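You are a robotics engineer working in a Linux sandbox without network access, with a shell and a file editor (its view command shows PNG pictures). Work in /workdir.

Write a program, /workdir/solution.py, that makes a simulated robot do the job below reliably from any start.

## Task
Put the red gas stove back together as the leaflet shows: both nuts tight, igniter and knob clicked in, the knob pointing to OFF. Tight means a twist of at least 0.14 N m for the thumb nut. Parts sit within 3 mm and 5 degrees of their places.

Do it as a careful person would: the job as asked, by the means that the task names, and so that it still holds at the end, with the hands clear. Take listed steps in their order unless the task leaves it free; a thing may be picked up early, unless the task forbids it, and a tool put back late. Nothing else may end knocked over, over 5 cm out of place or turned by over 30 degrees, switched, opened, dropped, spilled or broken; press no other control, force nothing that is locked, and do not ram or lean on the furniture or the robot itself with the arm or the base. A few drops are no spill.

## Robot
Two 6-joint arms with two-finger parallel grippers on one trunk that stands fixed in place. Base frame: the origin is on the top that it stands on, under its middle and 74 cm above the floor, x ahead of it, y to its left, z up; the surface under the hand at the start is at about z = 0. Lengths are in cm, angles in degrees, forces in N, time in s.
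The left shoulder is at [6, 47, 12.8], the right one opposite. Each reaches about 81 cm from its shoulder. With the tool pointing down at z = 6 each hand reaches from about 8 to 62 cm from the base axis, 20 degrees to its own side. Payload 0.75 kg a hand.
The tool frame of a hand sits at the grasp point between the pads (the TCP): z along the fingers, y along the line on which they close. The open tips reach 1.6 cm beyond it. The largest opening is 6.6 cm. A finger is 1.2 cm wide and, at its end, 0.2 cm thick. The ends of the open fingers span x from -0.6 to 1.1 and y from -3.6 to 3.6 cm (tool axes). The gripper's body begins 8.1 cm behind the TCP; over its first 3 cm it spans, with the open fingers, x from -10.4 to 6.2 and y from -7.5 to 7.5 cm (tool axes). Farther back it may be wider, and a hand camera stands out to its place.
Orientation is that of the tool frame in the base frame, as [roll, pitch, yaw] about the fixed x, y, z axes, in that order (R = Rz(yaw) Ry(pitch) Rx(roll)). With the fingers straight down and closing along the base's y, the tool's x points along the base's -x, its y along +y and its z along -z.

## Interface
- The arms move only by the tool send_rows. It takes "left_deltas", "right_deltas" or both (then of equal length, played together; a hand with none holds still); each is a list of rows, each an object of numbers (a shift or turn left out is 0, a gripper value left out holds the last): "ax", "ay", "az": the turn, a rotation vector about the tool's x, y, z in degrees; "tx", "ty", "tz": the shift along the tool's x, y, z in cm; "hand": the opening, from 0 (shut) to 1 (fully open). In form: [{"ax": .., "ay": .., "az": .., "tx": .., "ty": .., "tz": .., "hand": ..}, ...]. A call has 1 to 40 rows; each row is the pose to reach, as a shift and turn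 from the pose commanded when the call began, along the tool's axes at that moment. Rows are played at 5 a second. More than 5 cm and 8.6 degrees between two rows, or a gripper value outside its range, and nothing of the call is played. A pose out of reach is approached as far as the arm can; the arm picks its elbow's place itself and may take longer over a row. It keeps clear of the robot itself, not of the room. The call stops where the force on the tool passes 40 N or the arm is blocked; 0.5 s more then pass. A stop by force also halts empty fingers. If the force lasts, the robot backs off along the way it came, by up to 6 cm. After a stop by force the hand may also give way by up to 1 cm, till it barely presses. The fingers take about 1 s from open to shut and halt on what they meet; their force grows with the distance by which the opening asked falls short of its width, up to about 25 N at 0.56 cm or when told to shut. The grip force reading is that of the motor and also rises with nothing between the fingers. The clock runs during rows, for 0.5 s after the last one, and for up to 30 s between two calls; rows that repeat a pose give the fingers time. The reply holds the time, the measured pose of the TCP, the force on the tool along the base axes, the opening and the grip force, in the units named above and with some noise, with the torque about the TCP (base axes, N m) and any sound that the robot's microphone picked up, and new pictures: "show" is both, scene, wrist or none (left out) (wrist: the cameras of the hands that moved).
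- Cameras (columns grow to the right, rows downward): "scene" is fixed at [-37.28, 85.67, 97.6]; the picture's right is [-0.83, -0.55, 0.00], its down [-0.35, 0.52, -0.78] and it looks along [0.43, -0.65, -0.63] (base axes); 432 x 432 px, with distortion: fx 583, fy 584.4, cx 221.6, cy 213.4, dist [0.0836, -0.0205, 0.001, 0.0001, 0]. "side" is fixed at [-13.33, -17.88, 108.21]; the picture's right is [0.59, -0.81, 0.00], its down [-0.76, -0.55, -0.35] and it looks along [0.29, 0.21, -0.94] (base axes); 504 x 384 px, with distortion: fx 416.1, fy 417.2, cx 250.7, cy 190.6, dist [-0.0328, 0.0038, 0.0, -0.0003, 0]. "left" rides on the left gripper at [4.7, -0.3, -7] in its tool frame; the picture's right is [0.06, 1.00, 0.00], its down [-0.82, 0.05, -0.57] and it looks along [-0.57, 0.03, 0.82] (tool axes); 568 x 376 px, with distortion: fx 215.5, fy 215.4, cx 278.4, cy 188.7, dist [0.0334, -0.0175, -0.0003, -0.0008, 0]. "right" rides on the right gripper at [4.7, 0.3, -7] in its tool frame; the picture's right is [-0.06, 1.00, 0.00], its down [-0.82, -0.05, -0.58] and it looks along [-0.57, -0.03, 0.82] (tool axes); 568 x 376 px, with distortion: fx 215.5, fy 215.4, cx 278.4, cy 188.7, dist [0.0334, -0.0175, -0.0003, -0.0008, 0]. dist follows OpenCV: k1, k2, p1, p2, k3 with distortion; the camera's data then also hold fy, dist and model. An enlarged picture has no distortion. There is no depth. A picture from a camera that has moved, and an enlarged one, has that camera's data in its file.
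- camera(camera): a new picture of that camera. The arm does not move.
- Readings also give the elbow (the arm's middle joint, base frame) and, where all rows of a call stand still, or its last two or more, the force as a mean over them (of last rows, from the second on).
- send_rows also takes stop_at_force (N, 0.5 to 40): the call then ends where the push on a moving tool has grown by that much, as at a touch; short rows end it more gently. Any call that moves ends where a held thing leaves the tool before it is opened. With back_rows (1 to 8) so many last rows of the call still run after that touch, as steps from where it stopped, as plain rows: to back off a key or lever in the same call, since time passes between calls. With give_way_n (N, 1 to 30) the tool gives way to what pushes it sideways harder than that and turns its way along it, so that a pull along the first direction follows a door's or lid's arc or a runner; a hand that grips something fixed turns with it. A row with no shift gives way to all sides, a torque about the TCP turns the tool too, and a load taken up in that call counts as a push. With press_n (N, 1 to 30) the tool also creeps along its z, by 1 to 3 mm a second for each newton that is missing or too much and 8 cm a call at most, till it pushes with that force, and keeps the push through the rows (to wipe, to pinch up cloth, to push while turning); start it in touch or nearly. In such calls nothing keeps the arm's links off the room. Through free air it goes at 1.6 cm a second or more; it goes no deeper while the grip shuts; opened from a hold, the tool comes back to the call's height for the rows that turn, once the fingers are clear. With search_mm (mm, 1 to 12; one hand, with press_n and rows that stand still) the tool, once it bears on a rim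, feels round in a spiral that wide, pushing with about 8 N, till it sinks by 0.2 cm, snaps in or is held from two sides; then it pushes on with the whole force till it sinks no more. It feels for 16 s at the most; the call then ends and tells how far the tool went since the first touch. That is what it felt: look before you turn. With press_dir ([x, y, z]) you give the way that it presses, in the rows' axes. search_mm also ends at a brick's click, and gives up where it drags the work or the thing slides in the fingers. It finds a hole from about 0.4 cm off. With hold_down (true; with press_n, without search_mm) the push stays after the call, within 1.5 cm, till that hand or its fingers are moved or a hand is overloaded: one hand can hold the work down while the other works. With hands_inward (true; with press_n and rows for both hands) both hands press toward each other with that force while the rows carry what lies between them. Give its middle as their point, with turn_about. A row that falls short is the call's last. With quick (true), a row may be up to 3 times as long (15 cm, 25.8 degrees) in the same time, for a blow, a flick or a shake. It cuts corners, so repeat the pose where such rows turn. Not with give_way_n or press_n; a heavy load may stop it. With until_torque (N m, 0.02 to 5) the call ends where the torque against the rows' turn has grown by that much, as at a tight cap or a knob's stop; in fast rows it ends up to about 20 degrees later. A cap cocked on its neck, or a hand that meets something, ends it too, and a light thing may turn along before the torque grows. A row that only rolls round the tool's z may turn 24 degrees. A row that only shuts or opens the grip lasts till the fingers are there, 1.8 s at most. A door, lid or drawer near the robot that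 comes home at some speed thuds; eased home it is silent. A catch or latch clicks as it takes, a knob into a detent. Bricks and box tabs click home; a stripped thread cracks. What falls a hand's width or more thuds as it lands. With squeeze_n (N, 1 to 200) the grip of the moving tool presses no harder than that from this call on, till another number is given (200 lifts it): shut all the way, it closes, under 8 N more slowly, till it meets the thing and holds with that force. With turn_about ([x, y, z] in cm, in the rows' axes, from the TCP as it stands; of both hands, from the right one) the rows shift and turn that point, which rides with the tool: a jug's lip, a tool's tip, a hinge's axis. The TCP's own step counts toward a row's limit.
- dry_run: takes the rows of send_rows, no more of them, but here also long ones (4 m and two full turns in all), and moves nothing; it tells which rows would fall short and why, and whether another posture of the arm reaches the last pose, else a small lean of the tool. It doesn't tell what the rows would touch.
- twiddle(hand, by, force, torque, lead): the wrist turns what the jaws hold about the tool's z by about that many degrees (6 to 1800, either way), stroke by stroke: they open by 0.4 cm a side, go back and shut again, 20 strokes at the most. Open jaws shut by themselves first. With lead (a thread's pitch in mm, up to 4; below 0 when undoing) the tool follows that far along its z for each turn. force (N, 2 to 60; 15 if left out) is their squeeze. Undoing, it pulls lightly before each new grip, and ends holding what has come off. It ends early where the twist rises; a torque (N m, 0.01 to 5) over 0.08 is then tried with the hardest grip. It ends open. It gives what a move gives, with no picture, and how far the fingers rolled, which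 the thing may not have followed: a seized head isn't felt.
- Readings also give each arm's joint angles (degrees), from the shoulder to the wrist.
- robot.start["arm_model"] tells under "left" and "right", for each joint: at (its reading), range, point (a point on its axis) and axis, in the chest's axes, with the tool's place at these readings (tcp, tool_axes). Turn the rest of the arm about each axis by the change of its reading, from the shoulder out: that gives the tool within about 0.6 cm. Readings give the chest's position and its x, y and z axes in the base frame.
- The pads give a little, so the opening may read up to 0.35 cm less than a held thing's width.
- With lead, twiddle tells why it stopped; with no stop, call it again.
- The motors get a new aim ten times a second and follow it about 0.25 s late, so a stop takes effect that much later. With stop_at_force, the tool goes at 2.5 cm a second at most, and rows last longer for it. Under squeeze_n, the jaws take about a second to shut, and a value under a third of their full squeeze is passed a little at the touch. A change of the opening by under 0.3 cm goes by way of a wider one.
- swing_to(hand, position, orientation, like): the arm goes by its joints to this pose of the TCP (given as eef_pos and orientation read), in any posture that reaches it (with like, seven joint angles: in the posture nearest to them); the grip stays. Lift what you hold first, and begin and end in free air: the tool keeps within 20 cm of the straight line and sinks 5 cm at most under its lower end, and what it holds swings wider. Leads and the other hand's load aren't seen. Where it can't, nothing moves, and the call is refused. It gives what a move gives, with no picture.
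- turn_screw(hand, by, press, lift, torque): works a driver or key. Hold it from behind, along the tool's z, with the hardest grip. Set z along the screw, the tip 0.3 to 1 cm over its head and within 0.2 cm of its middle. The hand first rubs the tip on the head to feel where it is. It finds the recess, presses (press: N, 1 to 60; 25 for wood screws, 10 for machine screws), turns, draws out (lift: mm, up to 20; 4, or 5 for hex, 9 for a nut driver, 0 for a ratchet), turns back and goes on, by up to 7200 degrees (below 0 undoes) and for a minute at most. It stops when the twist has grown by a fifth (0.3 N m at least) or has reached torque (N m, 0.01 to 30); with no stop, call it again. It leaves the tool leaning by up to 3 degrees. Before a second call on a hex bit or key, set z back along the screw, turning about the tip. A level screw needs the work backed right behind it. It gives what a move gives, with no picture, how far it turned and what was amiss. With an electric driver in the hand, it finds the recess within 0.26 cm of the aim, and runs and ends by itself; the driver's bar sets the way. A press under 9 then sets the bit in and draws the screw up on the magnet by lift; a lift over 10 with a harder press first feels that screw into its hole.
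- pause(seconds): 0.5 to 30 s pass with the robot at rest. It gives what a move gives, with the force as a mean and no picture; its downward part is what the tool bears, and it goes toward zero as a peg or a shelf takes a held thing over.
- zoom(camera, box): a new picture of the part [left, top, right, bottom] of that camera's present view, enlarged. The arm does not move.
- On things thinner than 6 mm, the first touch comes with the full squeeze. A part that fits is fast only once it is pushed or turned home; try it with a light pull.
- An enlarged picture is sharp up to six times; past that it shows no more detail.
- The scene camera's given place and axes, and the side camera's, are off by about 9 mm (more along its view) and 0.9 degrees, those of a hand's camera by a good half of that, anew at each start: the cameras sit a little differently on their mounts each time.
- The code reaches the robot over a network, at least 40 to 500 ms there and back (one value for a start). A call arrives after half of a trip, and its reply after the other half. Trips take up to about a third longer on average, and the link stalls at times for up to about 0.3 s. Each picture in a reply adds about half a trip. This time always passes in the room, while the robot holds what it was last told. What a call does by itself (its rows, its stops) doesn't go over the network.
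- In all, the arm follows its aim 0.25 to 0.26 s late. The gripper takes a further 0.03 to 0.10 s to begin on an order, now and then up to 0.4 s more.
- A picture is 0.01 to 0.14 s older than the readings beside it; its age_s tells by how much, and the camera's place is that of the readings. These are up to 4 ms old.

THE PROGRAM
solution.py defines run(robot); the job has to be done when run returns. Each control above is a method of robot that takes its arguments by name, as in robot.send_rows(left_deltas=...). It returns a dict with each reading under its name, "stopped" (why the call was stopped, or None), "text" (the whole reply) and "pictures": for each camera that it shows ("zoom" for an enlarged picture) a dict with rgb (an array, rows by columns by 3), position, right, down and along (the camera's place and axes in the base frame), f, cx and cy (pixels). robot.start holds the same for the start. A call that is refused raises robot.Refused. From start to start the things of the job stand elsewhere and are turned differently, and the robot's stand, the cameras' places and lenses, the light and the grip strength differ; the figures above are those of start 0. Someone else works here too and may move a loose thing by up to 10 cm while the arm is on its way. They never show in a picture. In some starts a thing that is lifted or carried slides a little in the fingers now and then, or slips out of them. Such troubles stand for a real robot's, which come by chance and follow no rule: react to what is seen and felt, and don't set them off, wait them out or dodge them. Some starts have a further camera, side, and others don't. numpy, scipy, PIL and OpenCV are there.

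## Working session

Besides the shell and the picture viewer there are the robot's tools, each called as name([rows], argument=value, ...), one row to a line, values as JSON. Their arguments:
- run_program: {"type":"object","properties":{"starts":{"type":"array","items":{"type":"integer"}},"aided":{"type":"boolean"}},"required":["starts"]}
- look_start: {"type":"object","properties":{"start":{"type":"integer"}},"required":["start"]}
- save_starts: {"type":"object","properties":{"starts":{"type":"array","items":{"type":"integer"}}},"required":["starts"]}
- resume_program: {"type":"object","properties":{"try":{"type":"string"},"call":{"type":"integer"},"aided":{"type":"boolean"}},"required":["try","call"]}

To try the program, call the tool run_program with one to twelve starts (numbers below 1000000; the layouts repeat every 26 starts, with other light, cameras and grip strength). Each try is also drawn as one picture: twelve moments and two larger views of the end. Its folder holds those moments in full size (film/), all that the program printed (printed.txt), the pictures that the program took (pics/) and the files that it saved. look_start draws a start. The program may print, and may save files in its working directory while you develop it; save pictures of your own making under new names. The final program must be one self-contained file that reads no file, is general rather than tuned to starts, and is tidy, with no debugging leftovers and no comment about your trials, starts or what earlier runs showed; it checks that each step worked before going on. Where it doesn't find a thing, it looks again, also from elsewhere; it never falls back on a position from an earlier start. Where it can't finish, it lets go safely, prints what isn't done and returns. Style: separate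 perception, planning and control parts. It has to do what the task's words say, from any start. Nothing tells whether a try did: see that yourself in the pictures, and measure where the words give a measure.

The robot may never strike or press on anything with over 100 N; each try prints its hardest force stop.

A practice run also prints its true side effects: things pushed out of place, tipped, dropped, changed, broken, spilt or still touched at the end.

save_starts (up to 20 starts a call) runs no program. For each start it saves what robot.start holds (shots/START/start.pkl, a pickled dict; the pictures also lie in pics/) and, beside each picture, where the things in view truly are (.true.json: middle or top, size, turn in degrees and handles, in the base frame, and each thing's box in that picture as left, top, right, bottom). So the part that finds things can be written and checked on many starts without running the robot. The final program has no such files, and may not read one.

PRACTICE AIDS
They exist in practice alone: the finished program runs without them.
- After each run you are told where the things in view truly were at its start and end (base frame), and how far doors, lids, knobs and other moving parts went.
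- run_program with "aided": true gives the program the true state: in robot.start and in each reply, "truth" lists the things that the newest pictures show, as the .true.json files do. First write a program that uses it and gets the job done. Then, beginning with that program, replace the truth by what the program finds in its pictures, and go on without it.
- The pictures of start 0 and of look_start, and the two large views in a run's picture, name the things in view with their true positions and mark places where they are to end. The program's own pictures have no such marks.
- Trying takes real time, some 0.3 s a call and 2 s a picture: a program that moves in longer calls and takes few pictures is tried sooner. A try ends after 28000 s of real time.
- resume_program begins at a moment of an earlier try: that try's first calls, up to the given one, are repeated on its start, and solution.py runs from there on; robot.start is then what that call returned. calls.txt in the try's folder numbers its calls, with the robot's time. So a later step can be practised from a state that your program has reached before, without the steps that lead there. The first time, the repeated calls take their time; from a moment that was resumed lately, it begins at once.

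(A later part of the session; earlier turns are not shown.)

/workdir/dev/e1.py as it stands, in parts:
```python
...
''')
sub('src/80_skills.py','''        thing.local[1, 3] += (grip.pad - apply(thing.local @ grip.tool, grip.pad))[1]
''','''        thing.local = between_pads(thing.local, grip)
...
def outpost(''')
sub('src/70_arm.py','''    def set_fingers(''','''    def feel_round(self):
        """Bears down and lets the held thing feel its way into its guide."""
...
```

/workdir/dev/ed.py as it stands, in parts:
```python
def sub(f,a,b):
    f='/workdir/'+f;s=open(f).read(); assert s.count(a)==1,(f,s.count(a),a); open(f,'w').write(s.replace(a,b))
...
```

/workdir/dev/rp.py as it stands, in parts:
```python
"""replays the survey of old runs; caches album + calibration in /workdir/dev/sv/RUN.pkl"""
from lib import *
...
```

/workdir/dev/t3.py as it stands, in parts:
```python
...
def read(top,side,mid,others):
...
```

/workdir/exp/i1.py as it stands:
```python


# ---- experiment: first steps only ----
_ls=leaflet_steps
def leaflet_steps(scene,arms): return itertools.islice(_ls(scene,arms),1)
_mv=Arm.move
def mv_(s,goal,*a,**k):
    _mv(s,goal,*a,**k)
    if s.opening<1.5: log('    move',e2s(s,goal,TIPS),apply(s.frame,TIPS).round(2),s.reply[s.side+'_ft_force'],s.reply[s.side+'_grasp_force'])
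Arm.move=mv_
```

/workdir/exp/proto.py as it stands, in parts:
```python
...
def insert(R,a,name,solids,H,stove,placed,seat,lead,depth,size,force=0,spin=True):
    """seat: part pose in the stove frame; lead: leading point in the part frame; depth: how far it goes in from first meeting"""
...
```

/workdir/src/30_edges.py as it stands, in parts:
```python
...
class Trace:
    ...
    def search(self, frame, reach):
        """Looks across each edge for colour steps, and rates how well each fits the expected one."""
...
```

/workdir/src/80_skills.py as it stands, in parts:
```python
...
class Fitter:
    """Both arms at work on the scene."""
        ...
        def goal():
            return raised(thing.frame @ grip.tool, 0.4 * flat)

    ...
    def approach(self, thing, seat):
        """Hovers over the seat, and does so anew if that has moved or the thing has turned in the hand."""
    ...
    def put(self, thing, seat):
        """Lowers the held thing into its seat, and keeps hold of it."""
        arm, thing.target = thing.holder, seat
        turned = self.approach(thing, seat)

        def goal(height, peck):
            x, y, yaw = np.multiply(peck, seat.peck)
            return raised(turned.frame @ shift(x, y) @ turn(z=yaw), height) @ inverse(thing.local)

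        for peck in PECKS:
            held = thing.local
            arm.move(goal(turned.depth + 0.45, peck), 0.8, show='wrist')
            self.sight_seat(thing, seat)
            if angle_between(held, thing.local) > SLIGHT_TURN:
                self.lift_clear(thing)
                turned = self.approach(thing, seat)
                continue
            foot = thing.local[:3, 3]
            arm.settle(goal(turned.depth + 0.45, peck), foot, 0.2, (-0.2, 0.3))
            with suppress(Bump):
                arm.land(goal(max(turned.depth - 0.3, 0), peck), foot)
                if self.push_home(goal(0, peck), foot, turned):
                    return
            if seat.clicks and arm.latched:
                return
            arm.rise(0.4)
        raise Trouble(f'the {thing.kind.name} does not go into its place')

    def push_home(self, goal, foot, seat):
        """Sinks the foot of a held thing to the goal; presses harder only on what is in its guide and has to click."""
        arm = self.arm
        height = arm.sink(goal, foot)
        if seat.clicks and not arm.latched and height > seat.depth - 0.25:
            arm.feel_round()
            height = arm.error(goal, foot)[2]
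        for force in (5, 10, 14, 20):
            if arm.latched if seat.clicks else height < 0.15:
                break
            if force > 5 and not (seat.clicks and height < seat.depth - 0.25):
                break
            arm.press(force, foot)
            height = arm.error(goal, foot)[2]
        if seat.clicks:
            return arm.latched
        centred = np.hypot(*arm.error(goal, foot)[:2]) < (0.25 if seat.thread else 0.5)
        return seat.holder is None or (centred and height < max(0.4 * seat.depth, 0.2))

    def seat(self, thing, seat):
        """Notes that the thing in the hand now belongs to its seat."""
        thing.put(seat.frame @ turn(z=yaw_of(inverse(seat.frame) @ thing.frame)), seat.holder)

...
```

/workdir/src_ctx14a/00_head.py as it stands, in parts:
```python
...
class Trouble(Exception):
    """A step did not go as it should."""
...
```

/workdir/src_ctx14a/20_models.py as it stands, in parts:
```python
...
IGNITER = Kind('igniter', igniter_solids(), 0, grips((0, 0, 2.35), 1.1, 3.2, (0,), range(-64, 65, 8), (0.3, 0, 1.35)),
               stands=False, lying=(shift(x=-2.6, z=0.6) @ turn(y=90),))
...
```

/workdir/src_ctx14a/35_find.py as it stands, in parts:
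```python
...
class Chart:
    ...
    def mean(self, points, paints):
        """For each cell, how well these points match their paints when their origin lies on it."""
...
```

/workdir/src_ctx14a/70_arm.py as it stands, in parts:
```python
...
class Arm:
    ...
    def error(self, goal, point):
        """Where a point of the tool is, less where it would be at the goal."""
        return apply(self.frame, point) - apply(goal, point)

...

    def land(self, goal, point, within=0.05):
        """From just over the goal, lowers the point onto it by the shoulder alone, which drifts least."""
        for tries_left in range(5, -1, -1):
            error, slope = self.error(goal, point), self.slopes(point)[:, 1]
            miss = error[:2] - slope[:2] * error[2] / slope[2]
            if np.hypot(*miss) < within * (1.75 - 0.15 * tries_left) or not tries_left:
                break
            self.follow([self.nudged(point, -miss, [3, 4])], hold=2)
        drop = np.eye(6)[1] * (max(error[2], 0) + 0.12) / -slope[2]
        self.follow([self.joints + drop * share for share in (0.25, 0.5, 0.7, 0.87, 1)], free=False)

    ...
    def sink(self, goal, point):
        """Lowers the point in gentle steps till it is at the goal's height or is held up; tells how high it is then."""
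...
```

```bash
cd /workdir; cat > /tmp/ld.py <<'E'
import glob,re,sys,numpy as np,collections
R=collections.defaultdict(list)
def vec(l): return np.array([float(x) for x in re.search(r'\[([^\]|]*)',l).group(1).split()])
for f in sorted(glob.glob('runs/01[4-9]*_start*/dev.txt')+glob.glob('runs/0[23]*_start*/dev.txt')):
    L=open(f).read().splitlines();cur=None;ev=None;E=[]
    for l in L:
        w=l.split()
        if len(w)<3: continue
        if w[2]=='calibrate': st=vec(l[l.rindex('['):])
        if w[2]=='put' and len(w)>6 and w[5]=='to': cur=(w[3],w[4],w[6]);n=0
        if w[2] in('reach_for',): cur=None
        if cur and w[2]=='land':
            d=st[:2]-[6,47 if cur[1]=='left' else -47];r=np.linalg.norm(d);d/=r;M=np.array([[d[0],d[1],0],[-d[1],d[0],0],[0,0,1]])
            ev=dict(run=f.split('/')[1],n=n,land=M@vec(l),r=r,feel=False,ok=False,sink=None,side=cur[1],press=0);n+=1;R[cur[0],cur[2]].append(ev)
        if cur and ev and w[2]=='sink': ev['sink']=M@vec(l)
        if cur and ev and w[2]=='press': ev['press']+=1
        if cur and ev and 'stopped in row' in l and '!!' in l: ev['feel']=l[l.index('hand)')+6:][:40]
        if cur and ev and w[2]=='put' and 'latched' in l: ev['ok']=True
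for k,E in R.items():
    if k[1] not in('stove','plate','body','ring'): continue
    ok=[e for e in E if e['ok'] and e['sink'] is not None and e['n']==0 and not e['feel']]
    S=np.array([e['sink'] for e in ok]);A=np.array([e['land'] for e in ok])
    print(k,len(E),'first ok',len(ok),'land',A.mean(0).round(2),A.std(0).round(2),'sink',S.mean(0).round(2),S.std(0).round(2))
    for e in E:
        if (not e['ok'] or e['feel']) and e['n']==0 and k[0] in sys.argv[1:]: print('   ',e['run'],e['side'],'r%.0f'%e['r'],e['land'].round(2),None if e['sink'] is None else e['sink'].round(2),e['feel'],e['press'],e['ok'])
E
python /tmp/ld.py igniter knob nut prong body
```

```text
('igniter', 'stove') 67 first ok 34 land [-0.02 -0.   -0.13] [0.05 0.03 0.18] sink [-0.03 -0.    0.04] [0.03 0.02 0.05]
    020_start167 right r42 [ 0.01 -0.02 -0.11] [-0.01  0.06  0.05] False 0 False
    020_start168 right r55 [ 0.03 -0.07  0.  ] [-0.   -0.05  0.04] False 0 False
    020_start178 right r55 [-0.04 -0.02 -0.26] [-0.08  0.   -0.02] False 0 False
    020_start181 right r59 [-0.07 -0.01  0.51] [-0.    0.02  0.  ] False 0 False
    022_start167 right r42 [-0.05 -0.02 -0.11] [-0.    0.01  0.07] False 0 False
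    022_start168 right r55 [-0.04  0.03 -0.16] [-0.02  0.02  0.  ] False 0 False
    022_start178 right r55 [ 0.01  0.04 -0.14] [-0.03  0.03  0.02] False 0 False
    022_start181 right r60 [-0.01  0.02 -0.11] [0.03 0.03 0.01] False 0 False
    022_start183 right r39 [-0.01  0.05 -0.08] [0.   0.06 0.06] False 0 False
    022_start185 right r53 [-0.03  0.01  0.27] [-0.11  0.08  0.06] False 0 False
    022_start188 right r51 [-0.01  0.   -0.2 ] [ 0.01 -0.02  0.01] False 0 False
    022_start191 right r56 [-0.04 -0.03  0.07] [-0.07  0.01 -0.01] False 0 False
    024_start208 right r51 [-0.04  0.02  0.1 ] [-0.02  0.01  0.07] False 0 False
    024_start210 right r58 [-0.04 -0.01 -0.15] [-0.02  0.03  0.07] False 0 False
    024_start212 right r68 [-0.03 -0.    0.07] [-0.01 -0.    0.  ] False 0 False
    024_start213 right r67 [-0.07  0.02 -0.77] [-0.07  0.02 -0.07] False 0 False
    024_start215 right r46 [-0.01  0.03 -0.31] [0.03 0.05 0.05] False 0 False
    024_start216 right r58 [-0.06 -0.01 -0.2 ] [-0.08 -0.04 -0.02] False 0 False
    024_start218 right r59 [-0.01  0.02 -0.18] [ 0.02  0.04 -0.01] False 0 False
    024_start221 right r63 [-0.01 -0.02  0.18] [0.08 0.05 0.17] False 1 False
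    026_start222 right r46 [-0.03  0.01 -0.06] [-0.03  0.05  0.04] False 0 False
    026_start223 right r52 [-0.02 -0.03 -0.16] [-0.02 -0.   -0.02] False 0 False
    026_start224 right r69 [-0.02 -0.01 -0.44] [ 0.03 -0.02  0.03] False 0 False
    026_start225 right r61 [-0.05  0.01 -0.1 ] [-0.04  0.02 -0.03] False 0 False
    026_start226 right r56 [0.05 0.   0.2 ] [-0.03  0.02  0.01] False 0 False
    026_start227 right r54 [-0.05 -0.01 -0.2 ] [-0.02  0.02  0.03] False 0 False
    026_start228 right r53 [0.07 0.04 0.12] [-0.01  0.04 -0.01] False 0 False
    026_start229 right r62 [-0.06  0.   -0.24] [-0.06  0.    0.04] False 0 False
    026_start231 right r71 [-0.02 -0.01  0.28] [ 0.01 -0.03  0.9 ]  it sank and bears again, or is held fro 0 False
    026_start232 right r65 [-0.05  0.02  0.21] [-0.04  0.03  0.  ] False 0 False
    026_start233 right r60 [-0.07 -0.01  0.32] [-0.12  0.02  0.08] False 0 False
    026_start234 right r51 [-0.04  0.01 -0.16] [-0.04  0.01  0.06] False 0 False
    031_start387 right r71 [ 0.11 -0.05  0.27] [ 0.25 -0.06  1.03]  it sank and bears again, or is held fro 4 False
('body', 'stove') 55 first ok 19 land [-0.06 -0.01 -0.22] [0.05 0.04 0.13] sink [ 0.02 -0.    0.04] [0.05 0.04 0.02]
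    020_start167 left r58 [ 0.13 -0.1   0.29] [ 0.02 -0.02  0.01] False 0 False
    020_start168 left r59 [-0.08  0.01 -0.41] [-0.05 -0.05  0.03] False 0 False
    020_start178 left r59 [-0.02  0.01 -0.5 ] [0.1  0.04 0.11] False 0 False
    020_start181 left r55 [-0.05 -0.04 -0.29] [-0.03  0.01 -0.02] False 0 False
    022_start167 left r58 [-0.05  0.1  -0.15] [0.09 0.09 0.03] False 0 False
    022_start168 left r59 [-0.05 -0.04 -0.34] [ 0.04 -0.06  0.04] False 0 False
    022_start178 left r59 [-0.14  0.04 -0.27] [-0.12  0.14  0.04] False 0 False
    022_start181 left r55 [-0.05 -0.08 -0.24] [-0.02 -0.05  0.02] False 0 False
    022_start183 right r39 [ 0.   -0.07  0.24] [ 0.08 -0.03  0.06] False 0 False
    022_start185 left r59 [-0.19 -0.04 -0.52] [-0.15 -0.03  0.04] False 0 False
    022_start188 left r63 [-0.08 -0.04  0.  ] [ 0.08 -0.04  0.04] False 0 False
    022_start191 left r44 [-0.05 -0.07 -0.23] [-0.01 -0.02  0.03] False 0 False
    024_start208 left r53 [-0.1  -0.04 -0.35] [-0.04  0.02  0.03] False 0 False
    024_start210 left r53 [-0.06  0.02 -0.51] [-0.02 -0.02  0.1 ] False 0 False
    024_start212 left r46 [-0.11  0.03 -0.13] [-0.03 -0.    0.04] False 0 False
    024_start213 left r34 [ 0.    0.04 -0.09] [0.03 0.09 0.02] False 0 False
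    024_start215 right r46 [ 0.03  0.05 -0.31] [ 0.09 -0.01  0.  ] False 0 False
    024_start216 left r50 [-0.08  0.03 -0.03] [-0.02  0.06  0.04] False 0 False
    024_start218 left r44 [ 0.01 -0.03 -0.15] [0.09 0.01 0.03] False 0 False
    024_start221 left r45 [ 0.2  -0.01  0.3 ] [ 0.67 -0.3  -0.21] False 0 False
    026_start222 left r55 [-0.08 -0.01 -0.37] [-0.    0.02  0.09] False 0 False
    026_start223 left r60 [-0.14  0.08 -0.48] [-0.14  0.04  0.13] False 0 False
    026_start224 left r41 [ 0.06 -0.04 -0.22] [ 0.16 -0.02  0.06]  the held thing left the tool; the comma 0 False
    026_start225 left r53 [-0.06 -0.   -0.33] [-0.03  0.03 -0.04] False 0 False
    026_start226 left r50 [ 0.07  0.   -0.07] [0.11 0.07 0.06] False 0 False
    026_start227 left r45 [ 0.04 -0.01 -0.06] [ 0.06 -0.06  0.01] False 0 False
    026_start228 right r53 [ 0.03 -0.01 -0.15] [0.1  0.01 0.04] False 0 False
    026_start229 left r47 [-0.08  0.03 -0.32] [0.09 0.02 0.06] False 0 False
    026_start231 left r41 [-0.05  0.04 -0.2 ] [0.01 0.05 0.04] False 0 False
    026_start232 left r48 [-0.08 -0.04 -0.26] [-0.01 -0.06  0.01] False 0 False
    026_start233 left r55 [ 0.01  0.03 -0.2 ] [0.05 0.05 0.06] False 0 False
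    026_start234 left r53 [-0.02 -0.   -0.15] [-0.01 -0.02  0.04]  the held thing left the tool; the comma 0 False
    027_start235 right r39 [-0.01  0.01 -0.09] [ 0.1  -0.02  0.43] False 1 False
    028_start248 left r55 [-0.04  0.04 -0.32] [0.03 0.06 0.03]  the force on the tool passed its limit  0 True
('nut', 'stove') 103 first ok 40 land [0.02 0.01 0.02] [0.05 0.04 0.05] sink [0.03 0.01 0.02] [0.05 0.04 0.05]
    020_start168 right r55 [0.02 0.03 0.04] [0.03 0.03 0.04] False 0 False
    020_start168 right r55 [-0.05  0.    0.25] [-0.13  0.01 -0.1 ] False 0 False
    020_start178 right r55 [ 0.05  0.06 -0.05] [ 0.05  0.06 -0.05] False 0 False
    020_start178 right r55 [-0.01  0.04  0.17] [-0.02  0.03  0.03] False 0 False
    020_start181 left r55 [0.02 0.08 0.  ] [0.02 0.08 0.  ]  the held thing left the tool; the comma 0 False
    020_start181 right r59 [-0.21  0.12 -0.95] [-0.21  0.12 -0.95] False 0 False
    022_start167 right r42 [0.01 0.01 0.02] [0.01 0.01 0.02] False 0 False
    022_start167 right r42 [-0.01  0.03  0.05] [-0.    0.03  0.07] False 0 False
    022_start168 right r55 [ 0.02  0.07 -0.03] [ 0.02  0.07 -0.03] False 0 False
    022_start168 right r55 [0.1  0.02 0.13] [0.1  0.03 0.13] False 0 False
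    022_start178 right r55 [ 0.03  0.05 -0.04] [ 0.03  0.05 -0.04] False 0 False
    022_start178 right r55 [ 0.05  0.03 -0.14] [ 0.05  0.03 -0.14] False 0 False
    022_start181 left r55 [-0.   -0.02  0.  ] [-0.   -0.02  0.  ]  the held thing left the tool; the comma 0 False
    022_start181 right r60 [ 0.11 -0.06  0.03] [ 0.11 -0.06  0.03] False 0 False
    022_start183 right r39 [ 0.05 -0.04  0.01] [ 0.05 -0.04  0.01] False 0 False
    022_start183 right r39 [ 0.06  0.02 -0.03] [ 0.06  0.02 -0.03] False 0 False
    022_start185 right r53 [ 0.04 -0.06  0.02] [ 0.04 -0.06  0.02] False 0 False
    022_start185 right r53 [0.02 0.03 0.01] [0.02 0.03 0.01] False 0 False
    022_start188 right r51 [ 0.04 -0.02  0.01] [ 0.04 -0.02  0.01] False 0 False
    022_start188 right r51 [ 0.04 -0.05 -0.04] [ 0.04 -0.05 -0.04] False 0 False
    022_start191 right r56 [-0.03 -0.04  0.06] [-0.02 -0.05  0.05] False 0 False
    022_start191 left r44 [-0.01 -0.02 -0.03] [-0.01 -0.02 -0.03] False 0 False
    024_start208 right r51 [0.05 0.1  0.05] [0.03 0.14 0.02] False 0 False
    024_start208 right r51 [-0.04 -0.02  0.05] [-0.04 -0.02  0.04] False 0 False
    024_start210 right r58 [-0.03  0.05  0.05] [-0.01  0.05  0.04] False 0 False
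    024_start210 left r53 [-0.01  0.03  0.04] [0.02 0.02 0.04] False 0 False
    024_start212 left r46 [0.06 0.02 0.07] [0.07 0.   0.06] False 0 False
    024_start212 left r46 [ 0.06  0.09 -0.03] [ 0.06  0.09 -0.03] False 0 False
    024_start213 left r34 [0.01 0.   0.04] [0.01 0.   0.04] False 0 False
    024_start213 left r34 [-0.01  0.    0.05] [0.03 0.01 0.04] False 0 False
    024_start215 right r46 [-0.01  0.04  0.01] [-0.01  0.04  0.01] False 0 False
    024_start215 right r46 [ 0.05  0.01 -0.01] [ 0.05  0.01 -0.01] False 0 False
    024_start216 right r58 [-0.04  0.04  0.04] [-0.02  0.04  0.04] False 0 False
    024_start216 left r50 [-0.04  0.    0.04] [-0.04  0.    0.04] False 0 False
    024_start218 left r44 [-0.01  0.04 -0.02] [-0.01  0.04 -0.02] False 0 False
    024_start218 right r59 [0.   0.   0.06] [ 0.01 -0.01  0.05] False 0 False
    024_start221 left r45 [ 0.16 -0.02  0.45] [ 0.31 -0.04  0.14] False 0 False
    024_start221 left r45 [0.09 0.01 0.1 ] [0.1 0.  0.1] False 0 False
    026_start222 right r46 [0.02 0.01 0.04] [0.02 0.01 0.04] False 0 False
    026_start222 right r46 [ 0.07  0.05 -0.01] [ 0.07  0.05 -0.01] False 0 False
    026_start223 right r52 [ 0.02 -0.06  0.01] [ 0.02 -0.06  0.01] False 0 False
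    026_start223 left r60 [-0.01  0.   -0.04] [-0.01  0.   -0.04] False 0 False
    026_start224 left r41 [ 0.04 -0.01 -0.03] [ 0.04 -0.01 -0.03] False 0 False
    026_start224 left r41 [0.02 0.04 0.03] [0.02 0.04 0.03] False 0 False
    026_start225 right r61 [ 0.05  0.02 -0.01] [ 0.05  0.02 -0.01] False 0 False
    026_start225 left r53 [-0.04  0.07  0.1 ] [-0.04  0.08  0.1 ] False 0 False
    026_start226 right r56 [-0.08  0.1   0.02] [-0.08  0.1   0.02] False 0 False
    026_start226 right r56 [0.01 0.   0.08] [ 0.08 -0.    0.08] False 0 False
    026_start227 right r54 [0.   0.02 0.03] [0.   0.02 0.03] False 0 False
    026_start227 left r45 [0.01 0.02 0.01] [0.01 0.02 0.01] False 0 False
    026_start228 left r58 [-0.05  0.05  0.05] [-0.09  0.06  0.  ] False 0 False
    026_start228 right r53 [0.01 0.03 0.04] [0.01 0.03 0.04] False 0 False
    026_start229 right r62 [0.09 0.04 0.01] [0.09 0.04 0.01] False 0 False
    026_start229 left r47 [0.16 0.05 0.08] [0.16 0.05 0.07] False 0 False
    026_start231 left r41 [-0.03 -0.    0.03] [-0.03 -0.    0.03] False 0 False
    026_start231 left r41 [ 0.02 -0.01  0.  ] [ 0.02 -0.01  0.  ] False 0 False
    026_start232 left r48 [-0.03  0.04  0.04] [-0.    0.04  0.02] False 0 False
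    026_start232 left r48 [ 0.06 -0.01  0.  ] [ 0.06 -0.01  0.  ]  the held thing left the tool; the comma 0 False
    026_start233 left r55 [ 0.06 -0.05  0.09] [ 0.14 -0.01  0.16] False 1 False
    026_start233 right r60 [-0.04  0.04  0.08] [-0.02  0.03  0.07] False 0 False
    026_start234 right r51 [-0.04  0.04  0.01] [-0.04  0.04  0.01] False 0 False
    026_start234 right r51 [0.07 0.08 0.04] [0.07 0.08 0.04] False 0 False
    028_start247 left r45 [0.05 0.06 0.05] [0.05 0.06 0.05]  the held thing left the tool; the comma 0 True
('plate', 'stove') 90 first ok 19 land [-0.05  0.01 -0.18] [0.06 0.05 0.08] sink [-0.02  0.01  0.07] [0.09 0.05 0.06]
('ring', 'body') 60 first ok 19 land [-0.05  0.01 -0.17] [0.06 0.03 0.15] sink [-0.03  0.02 -0.  ] [0.07 0.03 0.06]
('cap', 'ring') 61 first ok 19 land [-0.01 -0.   -0.09] [0.06 0.04 0.19] sink [ 0.04 -0.    0.08] [0.1  0.05 0.2 ]
('prong', 'plate') 332 first ok 94 land [-0.01 -0.01 -0.16] [0.06 0.04 0.17] sink [ 0.03 -0.02  0.03] [0.1  0.06 0.2 ]
    020_start168 right r55 [0.1  0.03 0.33] [0.31 0.17 0.09] False 0 False
    020_start168 right r55 [ 0.04 -0.03 -0.24] [0.07 0.03 0.07] False 0 False
    020_start168 right r55 [ 0.1  -0.02  0.78] [0.24 0.04 1.56] False 1 False
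    020_start168 right r55 [-0.08  0.01 -0.18] [ 0.08 -0.16  0.65] False 1 False
    020_start178 right r55 [-0.07  0.03 -0.04] [-0.07  0.04  0.87] False 1 False
    020_start178 left r59 [-0.    0.09  0.08] [-0.23  0.07 -0.16] False 0 False
    020_start178 right r55 [ 0.12 -0.08  0.17] [ 0.43 -0.02 -0.01] False 0 False
    020_start178 left r59 [-0.01  0.04 -0.11] [-0.05  0.14 -0.08] False 0 False
    020_start178 right r55 [0.04 0.03 0.62] [0.17 0.02 1.49] False 1 False
    020_start178 right r55 [ 0.02 -0.02  0.02] [ 0.34 -0.01  0.9 ] False 1 False
    022_start167 right r42 [-0.06  0.07 -0.25] [-0.04  0.07  0.03] False 0 False
    022_start167 right r42 [ 0.03  0.03 -0.03] [ 0.   -0.01 -0.01] False 0 False
    022_start167 right r42 [ 0.04 -0.01 -0.07] [-0.07 -0.04 -0.15] False 0 False
    022_start167 right r42 [-0.05 -0.01 -0.09] [ 0.04 -0.01  0.23] False 1 False
    022_start168 right r55 [-0.05  0.04 -0.02] [0.07 0.1  0.29] False 1 False
    022_start168 right r55 [-0.04 -0.02  0.31] [-0.36 -0.09  0.09] False 0 False
    022_start168 right r55 [-0.04 -0.1   0.16] [ 0.01 -0.13  0.57] False 1 False
    022_start168 right r55 [-0.06 -0.04  0.12] [0.34 0.   1.  ] False 1 False
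    022_start178 right r55 [-0.09 -0.06 -0.43] [-0.08 -0.04  0.1 ] False 0 False
    022_start178 left r59 [-0.07 -0.   -0.21] [0.07 0.01 0.34] False 1 False
    022_start178 right r55 [ 0.02 -0.01 -0.39] [ 0.17 -0.08 -0.02] False 0 False
    022_start178 right r55 [-0.04  0.06 -0.15] [ 0.14 -0.06  0.02] False 0 False
    022_start178 right r55 [-0.18 -0.01  0.06] [0.31 0.02 0.94] False 1 False
    022_start178 right r55 [ 0.01  0.02 -0.21] [ 0.14  0.   -0.13] False 0 False
    022_start181 right r60 [ 0.04  0.06 -0.31] [-0.04 -0.   -0.38] False 0 False
    022_start181 left r55 [-0.04 -0.16 -0.45] [ 0.1  -0.15  0.33] False 1 False
    022_start181 right r60 [-0.09 -0.02 -0.17] [-0.21 -0.03 -0.02] False 0 False
    022_start181 left r55 [ 0.02  0.12 -0.04] [0.04 0.17 0.01] False 0 False
    022_start181 right r60 [-0.01 -0.03 -0.07] [ 0.05 -0.05 -0.05] False 0 False
    022_start181 left r55 [0.1  0.01 0.67] [0.23 0.01 1.53] False 1 False
    022_start181 right r60 [-0.08 -0.05 -0.1 ] [-0.12 -0.13 -0.17] False 0 False
    022_start185 right r53 [-0.13  0.02  0.41] [-0.03 -0.06  0.08] False 0 False
    022_start185 right r53 [-0.11 -0.16 -0.46] [-0.1  -0.15  0.29] False 1 False
    022_start185 right r53 [ 0.01  0.07 -0.12] [ 0.07  0.05 -0.08] False 0 False
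    022_start185 right r53 [ 0.05 -0.02 -0.05] [-0.   -0.06 -0.02] False 0 False
    022_start188 right r51 [-0.07 -0.01 -0.06] [ 0.11 -0.06  0.19] False 1 False
    022_start188 right r51 [-0.03 -0.03 -0.16] [ 0.07 -0.05  0.71] False 1 False
    022_start188 right r51 [ 0.01 -0.01 -0.09] [0.13 0.   0.28] False 1 False
    022_start188 right r51 [0.11 0.02 0.78] [0.37 0.08 1.71] False 1 False
    022_start188 right r51 [ 0.04  0.07 -0.12] [-0.02  0.12  0.01] False 0 False
    022_start191 right r56 [-0.03  0.02 -0.12] [-0.01 -0.03  0.04] False 0 False
    022_start191 left r44 [-0.05  0.04 -0.11] [-0.08  0.04 -0.17] False 0 False
    022_start191 right r56 [ 0.03 -0.07 -0.12] [ 0.02 -0.12  0.36] False 1 False
    022_start191 right r56 [ 0.02 -0.08  0.17] [ 0.09 -0.05  0.35] False 1 False
    022_start191 right r56 [ 0.01 -0.12  0.15] [-0.   -0.05 -0.03] False 0 False
    024_start210 right r58 [ 0.08  0.05 -0.12] [ 0.17 -0.01 -0.17] False 0 False
    024_start210 left r53 [-0.01  0.03 -0.07] [0.06 0.03 0.25] False 1 False
    024_start210 right r58 [ 0.    0.07 -0.01] [-0.03  0.04  0.01] False 0 False
    024_start210 left r53 [0.01 0.02 0.1 ] [ 0.05 -0.08 -0.02] False 0 False
    024_start210 right r58 [-0.09 -0.03 -0.1 ] [-0.07  0.   -0.21] False 0 False
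    024_start210 left r53 [-0.08  0.02  0.07] [-0.01  0.2  -0.14] False 0 False
    024_start210 right r58 [ 0.02  0.   -0.14] [ 0.08 -0.01 -0.06] False 0 False
    024_start212 right r68 [ 0.01 -0.04 -0.19] [-0.12 -0.03 -0.08] False 0 False
    024_start212 left r46 [ 0.03  0.02 -0.13] [ 0.02 -0.03  0.04] False 0 False
    024_start212 right r68 [-0.03 -0.09 -0.42] [-0.04 -0.04 -0.05] False 0 False
    024_start212 left r46 [ 0.05  0.01 -0.15] [ 0.07  0.07 -0.09] False 0 False
    024_start212 right r68 [0.2  0.   0.76] [0.78 0.04 1.21] False 1 False
    024_start212 left r46 [ 0.    0.   -0.59] [-0.01  0.05 -0.07] False 0 False
    024_start212 right r68 [-0.05 -0.08 -0.07] [-0.06 -0.13 -0.06] False 0 False
    024_start213 right r67 [ 0.04 -0.01 -0.17] [0.31 0.06 0.36] False 1 False
    024_start213 left r34 [0.09 0.03 0.21] [ 0.03  0.07 -0.05] False 0 False
    024_start213 right r67 [ 0.44 -0.21  0.64] [ 1.66 -0.45  1.67] False 1 False
    024_start213 left r34 [-0.05  0.11  0.  ] [-0.22  0.12 -0.06] False 0 False
    024_start213 right r67 [ 0.27 -0.37  0.56] [ 0.67 -0.67  1.46] False 1 False
    024_start213 left r34 [ 0.06 -0.02 -0.02] [ 0.13  0.01 -0.01] False 0 False
    024_start213 right r67 [ 0.12 -0.13  0.01] [ 0.32 -0.12 -0.3 ] False 0 False
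    024_start215 right r46 [-0.04 -0.01 -0.02] [-0.08 -0.02  0.02] False 0 False
    024_start215 right r46 [-0.05  0.01 -0.26] [-0.14 -0.04  0.03] False 0 False
    024_start215 right r46 [-0.    0.06 -0.3 ] [0.06 0.04 0.04] False 0 False
    024_start215 right r46 [0.09 0.02 0.02] [ 0.13 -0.    0.16] False 1 False
    024_start216 right r58 [-0.03 -0.05 -0.06] [-0.1  -0.05 -0.21] False 0 False
    024_start216 left r50 [-0.    0.01 -0.02] [-0.14 -0.01 -0.08] False 0 False
    024_start216 right r58 [ 0.   -0.07 -0.36] [-0.02 -0.07  0.  ] False 0 False
    024_start216 left r50 [-0.01  0.01  0.03] [-0.04 -0.    0.02] False 0 False
    024_start216 right r58 [-0.05  0.01 -0.4 ] [-0.06  0.03 -0.01] False 0 False
    024_start216 right r58 [-0.07 -0.01 -0.13] [ 0.01 -0.03 -0.09] False 0 False
    024_start221 right r63 [ 0.34 -0.06  0.2 ] [ 0.97 -0.2   1.2 ] False 1 False
    024_start221 right r63 [ 0.07 -0.06 -0.25] [ 0.23 -0.02 -0.01] False 0 False
    024_start221 left r45 [-0.05 -0.03 -0.09] [ 0.04 -0.01  0.16] False 1 False
    024_start221 right r63 [ 0.73 -0.1   0.04] [ 0.55 -0.38  1.85] False 1 False
    024_start221 left r45 [ 0.02 -0.    0.06] [-0.02 -0.01  0.01] False 0 False
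    024_start221 right r63 [-0.05  0.01 -0.41] [-0.04  0.01 -0.02] False 0 False
    024_start221 left r45 [-0.01 -0.03 -0.03] [ 0.02 -0.05  0.01] False 0 False
    024_start221 right r63 [-0.11  0.06 -0.38] [-0.19  0.02 -0.21] False 0 False
    026_start222 right r46 [-0.13  0.1  -0.43] [-0.09  0.13  0.04] False 0 False
    026_start222 right r46 [-0.06  0.05 -0.26] [0.06 0.07 0.13] False 0 False
    026_start222 right r46 [-0.05  0.06 -0.03] [ 0.02  0.04 -0.17] False 0 False
    026_start222 right r46 [-0.04 -0.04 -0.15] [-0.01 -0.04  0.13] False 0 False
    026_start223 right r52 [ 0.06  0.07 -0.43] [0.11 0.08 0.04] False 0 False
    026_start223 right r52 [ 0.06 -0.02 -0.19] [ 0.05 -0.02  0.04] False 0 False
    026_start223 right r52 [ 0.19 -0.06  0.37] [ 0.52 -0.13  1.27] False 1 False
    026_start223 right r52 [ 0.03 -0.04 -0.26] [ 0.05 -0.05 -0.03] False 0 False
    026_start224 right r69 [-0.08 -0.04 -0.37] [-0.05 -0.06  0.12] False 0 False
    026_start224 left r41 [ 0.02  0.01 -0.01] [-0.01  0.17 -0.18] False 0 False
    026_start224 right r69 [-0.04 -0.05 -0.1 ] [ 0.02 -0.05 -0.11] False 0 False
    026_start224 left r41 [-0.04 -0.04 -0.03] [ 0.13 -0.04 -0.07] False 0 False
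    026_start224 right r69 [ 0.02 -0.02  0.03] [ 0.06 -0.02  0.07] False 0 False
    026_start224 left r41 [-0.12 -0.03  0.01] [-0.15  0.   -0.09] False 0 False
    026_start224 right r69 [ 0.01  0.   -0.14] [ 0.06 -0.04  0.11] False 0 False
    026_start225 right r61 [ 0.05 -0.   -0.19] [-0.04 -0.03  0.01] False 0 False
    026_start225 left r53 [ 0.04 -0.03  0.02] [-0.04 -0.02 -0.01] False 0 False
    026_start225 right r61 [-0.11  0.01 -0.07] [ 0.04 -0.08 -0.18] False 0 False
    026_start225 left r53 [-0.03 -0.07 -0.08] [ 0.03 -0.01 -0.02] False 0 False
    026_start225 right r61 [ 0.07 -0.06  0.41] [ 0.17  0.02 -0.01] False 0 False
    026_start225 right r61 [ 0.02 -0.03  0.07] [ 0.05 -0.05 -0.18] False 0 False
    026_start226 right r56 [-0.03 -0.03  0.22] [0.2  0.04 0.4 ] False 1 False
    026_start226 right r56 [ 0.06 -0.07 -0.13] [ 0.07 -0.08  0.16] False 1 False
    026_start226 right r56 [ 0.03 -0.04 -0.22] [ 0.05 -0.03  0.03] False 0 False
    026_start226 right r56 [ 0.04 -0.02 -0.06] [ 0.09  0.02 -0.16] False 0 False
    026_start227 right r54 [ 0.03 -0.02  0.45] [0.14 0.05 0.23] False 1 False
    026_start227 right r54 [-0.14  0.   -0.58] [-0.07  0.03  0.46] False 1 False
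    026_start227 right r54 [ 0.    0.03 -0.36] [-0.05 -0.01 -0.15] False 0 False
    026_start227 right r54 [-0.04  0.05 -0.1 ] [-0.01  0.09  0.1 ] False 0 False
    026_start228 right r53 [ 0.03 -0.03  0.36] [0.19 0.06 0.12] False 0 False
    026_start228 right r53 [-0.09 -0.04  0.08] [-0.21 -0.06  0.01] False 0 False
    026_start228 right r53 [ 0.03 -0.01 -0.18] [ 0.02  0.02 -0.04] False 0 False
    026_start228 right r53 [ 0.1  -0.06  0.06] [ 0.05 -0.09 -0.11] False 0 False
    026_start229 right r62 [ 0.13  0.03 -0.01] [ 0.18  0.09 -0.16] False 0 False
    026_start229 left r47 [0.08 0.14 0.19] [-0.15  0.12 -0.07] False 0 False
    026_start229 right r62 [-0.08  0.   -0.17] [-0.04  0.   -0.09] False 0 False
    026_start229 left r47 [-0.06  0.03  0.05] [-0.12  0.04 -0.03] False 0 False
    026_start229 right r62 [ 0.04  0.11 -0.19] [-0.02  0.09 -0.06] False 0 False
    026_start229 left r47 [-0.08  0.02 -0.25] [-0.05  0.02 -0.04] False 0 False
    026_start229 right r62 [-0.03  0.09 -0.1 ] [-0.1   0.06 -0.06] False 0 False
    026_start231 right r71 [-0.12  0.01 -0.22] [-0.15 -0.03 -0.22] False 0 False
    026_start231 left r41 [0.05 0.01 0.09] [-0.24 -0.03 -0.07] False 0 False
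    026_start231 right r71 [-0.02 -0.01  0.09] [0.11 0.   0.08] False 0 False
    026_start231 left r41 [ 0.03  0.08 -0.07] [ 0.05  0.09 -0.1 ] False 0 False
    026_start231 right r71 [ 0.02 -0.05 -0.04] [ 0.07 -0.05  0.1 ] False 0 False
    026_start231 left r41 [ 0.06  0.04 -0.15] [ 0.07  0.01 -0.04] False 0 False
    026_start231 right r71 [ 0.03 -0.02 -0.31] [ 0.25 -0.01  0.1 ] False 0 False
    026_start232 right r65 [ 0.04  0.01 -0.1 ] [ 0.08  0.03 -0.04] False 0 False
    026_start232 left r48 [-0.04 -0.05 -0.19] [ 0.1  -0.03  0.28] False 1 False
    026_start232 right r65 [-0.05  0.02 -0.21] [ 0.05 -0.01 -0.13] False 0 False
    026_start232 left r48 [-0.04  0.03 -0.16] [-0.01  0.01 -0.03] False 0 False
    026_start232 right r65 [ 0.03 -0.05 -0.21] [ 0.   -0.04 -0.12] False 0 False
    026_start232 left r48 [-0.08  0.    0.31] [-0.12 -0.    0.25] False 1 False
    026_start232 right r65 [-0.05  0.02  0.09] [-0.03  0.03  0.01] False 0 False
    026_start233 right r60 [-0.03 -0.02 -0.22] [-0.05 -0.02 -0.1 ] False 0 False
    026_start233 left r55 [ 0.01  0.02 -0.19] [0.04 0.02 0.16] False 1 False
    026_start233 right r60 [-0.09  0.03 -0.17] [0.11 0.05 0.06] False 0 False
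    026_start233 left r55 [0.01 0.03 0.04] [-0.02  0.   -0.02] False 0 False
    026_start233 right r60 [-0.04  0.03 -0.27] [0.01 0.06 0.17] False 1 False
    026_start233 left r55 [ 0.08 -0.08  0.62] [ 0.12 -0.1   1.53] False 1 False
    026_start233 right r60 [-0.06  0.02 -0.16] [ 0.11 -0.02  0.26] False 1 False
    026_start234 right r51 [ 0.    0.04 -0.17] [0.06 0.05 0.07] False 0 False
    026_start234 right r51 [-0.01  0.   -0.25] [-0.05  0.01 -0.04] False 0 False
    026_start234 right r51 [-0.16  0.   -0.3 ] [-0.12 -0.01  0.16] False 1 False
    026_start234 right r51 [ 0.    0.04 -0.07] [-0.1   0.02  0.1 ] False 0 False
    027_start238 right r68 [ 0.21 -0.    1.  ] [ 0.53 -0.04  1.93] False 1 False
    027_start238 left r46 [0.11 0.02 0.59] [ 0.3  -0.03  1.49] False 1 False
    027_start238 left r46 [0.03 0.   0.2 ] [0.04 0.28 0.83] False 1 False
    027_start238 right r68 [-0.05  0.09  0.65] [0.04 0.   0.67] False 1 False
    027_start240 right r51 [ 0.03 -0.02  0.35] [0.31 0.03 1.23] False 1 False
    027_start244 right r60 [0.03 0.06 0.33] [0.21 0.11 1.26] False 1 False
    028_start247 right r63 [0.04 0.04 0.08] [0.16 0.05 1.  ] False 1 False
    028_start253 right r54 [ 0.09 -0.03  0.34] [0.23 0.01 1.2 ] False 1 False
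    028_start253 left r45 [ 0.01 -0.06  0.18] [ 0.79 -0.05  1.06] False 1 False
('knob', 'stove') 103 first ok 14 land [-0.07 -0.   -0.26] [0.05 0.05 0.17] sink [-0.04  0.    0.03] [0.05 0.06 0.06]
    020_start178 right r55 [ 0.02  0.05 -0.11] [0.08 0.06 0.03] False 0 False
    022_start167 right r42 [0.05 0.01 0.45] [ 0.18 -0.05  1.19] False 1 False
    022_start167 right r42 [ 0.08 -0.08  0.45] [ 0.13 -0.1   1.19] False 1 False
    022_start167 right r42 [ 0.13 -0.1   0.45] [ 0.2  -0.13  1.21] False 1 False
    022_start167 right r42 [ 0.15 -0.07  0.45] [ 0.28 -0.16  1.18] False 1 False
    022_start167 right r42 [ 0.14 -0.03  0.46] [ 0.19 -0.07  1.21] False 1 False
    022_start167 right r42 [ 0.1  -0.08  0.43] [ 0.17 -0.11  1.18] False 1 False
    022_start168 right r55 [-0.02 -0.02  0.08] [-0.1  -0.02 -0.04] False 0 False
    022_start178 right r55 [-0.04  0.06 -0.16] [-0.01  0.03  0.03] False 0 False
    022_start181 left r55 [ 0.01  0.1  -0.24] [-0.01  0.14  0.08] False 0 False
    022_start185 left r59 [0.01 0.16 0.43] [0.23 0.21 1.11] False 1 False
    022_start188 left r63 [0.12 0.03 0.17] [ 0.07 -0.03  0.08] False 1 False
    022_start191 right r56 [-0.   -0.09 -0.26] [-0.04 -0.01  0.02] False 0 False
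    024_start210 right r58 [ 0.05 -0.04 -0.2 ] [ 0.07 -0.03 -0.13] False 0 False
    024_start212 right r68 [-0.03 -0.   -0.3 ] [-0.01  0.    0.05] False 0 False
    024_start213 right r67 [ 0.09 -0.23  0.35] [ 0.32 -0.24  1.08] False 1 False
    024_start215 right r46 [0.32 0.16 0.72] [0.82 0.33 1.79] False 1 False
    024_start216 right r58 [ 0.   -0.02 -0.11] [ 0.05 -0.09 -0.03] False 0 False
    024_start221 right r63 [-0.02  0.05 -0.04] [ 0.05 -0.06  0.07] False 0 False
    026_start222 right r46 [0.12 0.02 0.4 ] [ 0.19 -0.01  1.15]  it sank and bears again, or is held fro 0 False
    026_start223 left r60 [-0.03 -0.02  0.15] [-0.12 -0.06  0.01] False 0 False
    026_start224 left r41 [-0.12  0.04 -0.11] [-0.07 -0.    0.12] False 0 False
    026_start225 right r61 [0.11 0.07 0.41] [0.25 0.09 1.15] False 1 False
    026_start226 right r56 [-0.01  0.03 -0.13] [0.03 0.05 0.05] False 0 False
    026_start227 right r54 [-0.11  0.01 -0.14] [-0.15 -0.02  0.05] False 0 False
    026_start228 right r53 [-0.02  0.03 -0.06] [0.04 0.06 0.07] False 0 False
    026_start229 right r62 [0.05 0.08 0.36] [0.14 0.1  1.11]  it sank and bears again, or is held fro 0 False
    026_start231 right r71 [0.01 0.01 0.02] [-0.04  0.04 -0.03] False 0 False
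    026_start232 right r65 [ 0.05 -0.02  0.33] [ 0.26 -0.02  1.08] False 1 False
    026_start233 left r55 [ 0.04 -0.05 -0.19] [ 0.01 -0.08  0.1 ] False 0 False
    026_start234 right r51 [ 0.04  0.01 -0.25] [0.1  0.   0.14] False 0 False
    027_start235 right r39 [ 0.03 -0.05  0.47] [ 0.13 -0.07  1.29]  it sank and bears again, or is held fro 0 True
    027_start238 right r68 [ 0.1  -0.03  0.26] [ 0.24 -0.05  1.02] False 1 False
    027_start239 right r67 [ 0.09 -0.05  0.43] [ 0.35 -0.01  1.14] False 1 False
    028_start248 right r46 [ 0.05 -0.06  0.4 ] [ 0.39 -0.08  1.04]  it sank and bears again, or is held fro 0 True
    028_start254 right r54 [0.14 0.01 0.44] [0.37 0.01 1.2 ] False 1 False
```

```bash
cd /workdir/dev; cat > /tmp/e.py <<'E'
import sys;sys.path.insert(0,'/workdir/dev')
from ed import *
sub('src/70_arm.py','''    def land(self, goal, point, within=0.05):
        """From just over the goal, lowers the point onto it by the shoulder alone, which drifts least."""''','''    def land(self, goal, point, beyond=0.0, within=0.05):
        """Lowers the point from just over the goal to so far beyond it, by the shoulder alone, which drifts least."""''')
sub('src/70_arm.py','(max(error[2], 0) + 0.12)','(max(error[2] + beyond, 0) + 0.12)')
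sub('src/80_skills.py','''                arm.land(goal(max(turned.depth - 0.3, 0), peck), foot)
                if self.push_home(goal(0, peck), foot, turned):''','''                arm.land(goal(turned.depth, peck), foot, min(turned.depth, 0.3))
                if self.push_home(thing, goal(0, peck), turned):''')
sub('src/80_skills.py','''    def push_home(self, goal, foot, seat):
        """Sinks the foot of a held thing to the goal; presses harder only on what is in its guide and has to click."""
        arm = self.arm
        height = arm.sink(goal, foot)
        if seat.clicks and not arm.latched and height > seat.depth - 0.25:''','''    def push_home(self, thing, goal, seat):
        """Sinks the foot of a held thing to the goal; presses harder only on what is in its guide and has to click.

        A broad thing may feel for that guide; a slender one would buckle over between the pads.
        """
        arm, foot = self.arm, thing.local[:3, 3]
        height = arm.sink(goal, foot)
        if seat.clicks and thing.kind.stands and not arm.latched and height > seat.depth - 0.25:''')
E
python /tmp/e.py; cd ..; cat > exp/i2.py <<'E'


# ---- experiment: the first two puts fail ----
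_put=Fitter.put;NP=[0]
def put_(s,thing,seat):
    NP[0]+=1;IGNITER.slack=20*(NP[0] in (2,3))
    if NP[0]<=2:
        thing.target=seat;s.approach(thing,seat);raise Trouble('INJECTED')
    return _put(s,thing,seat)
Fitter.put=put_
E
./mk.sh exp/aid.py exp/watch.py exp/i1.py exp/i2.py exp/j2.py; awk 'length>120' src/*.py
```

```text
(no output)
```

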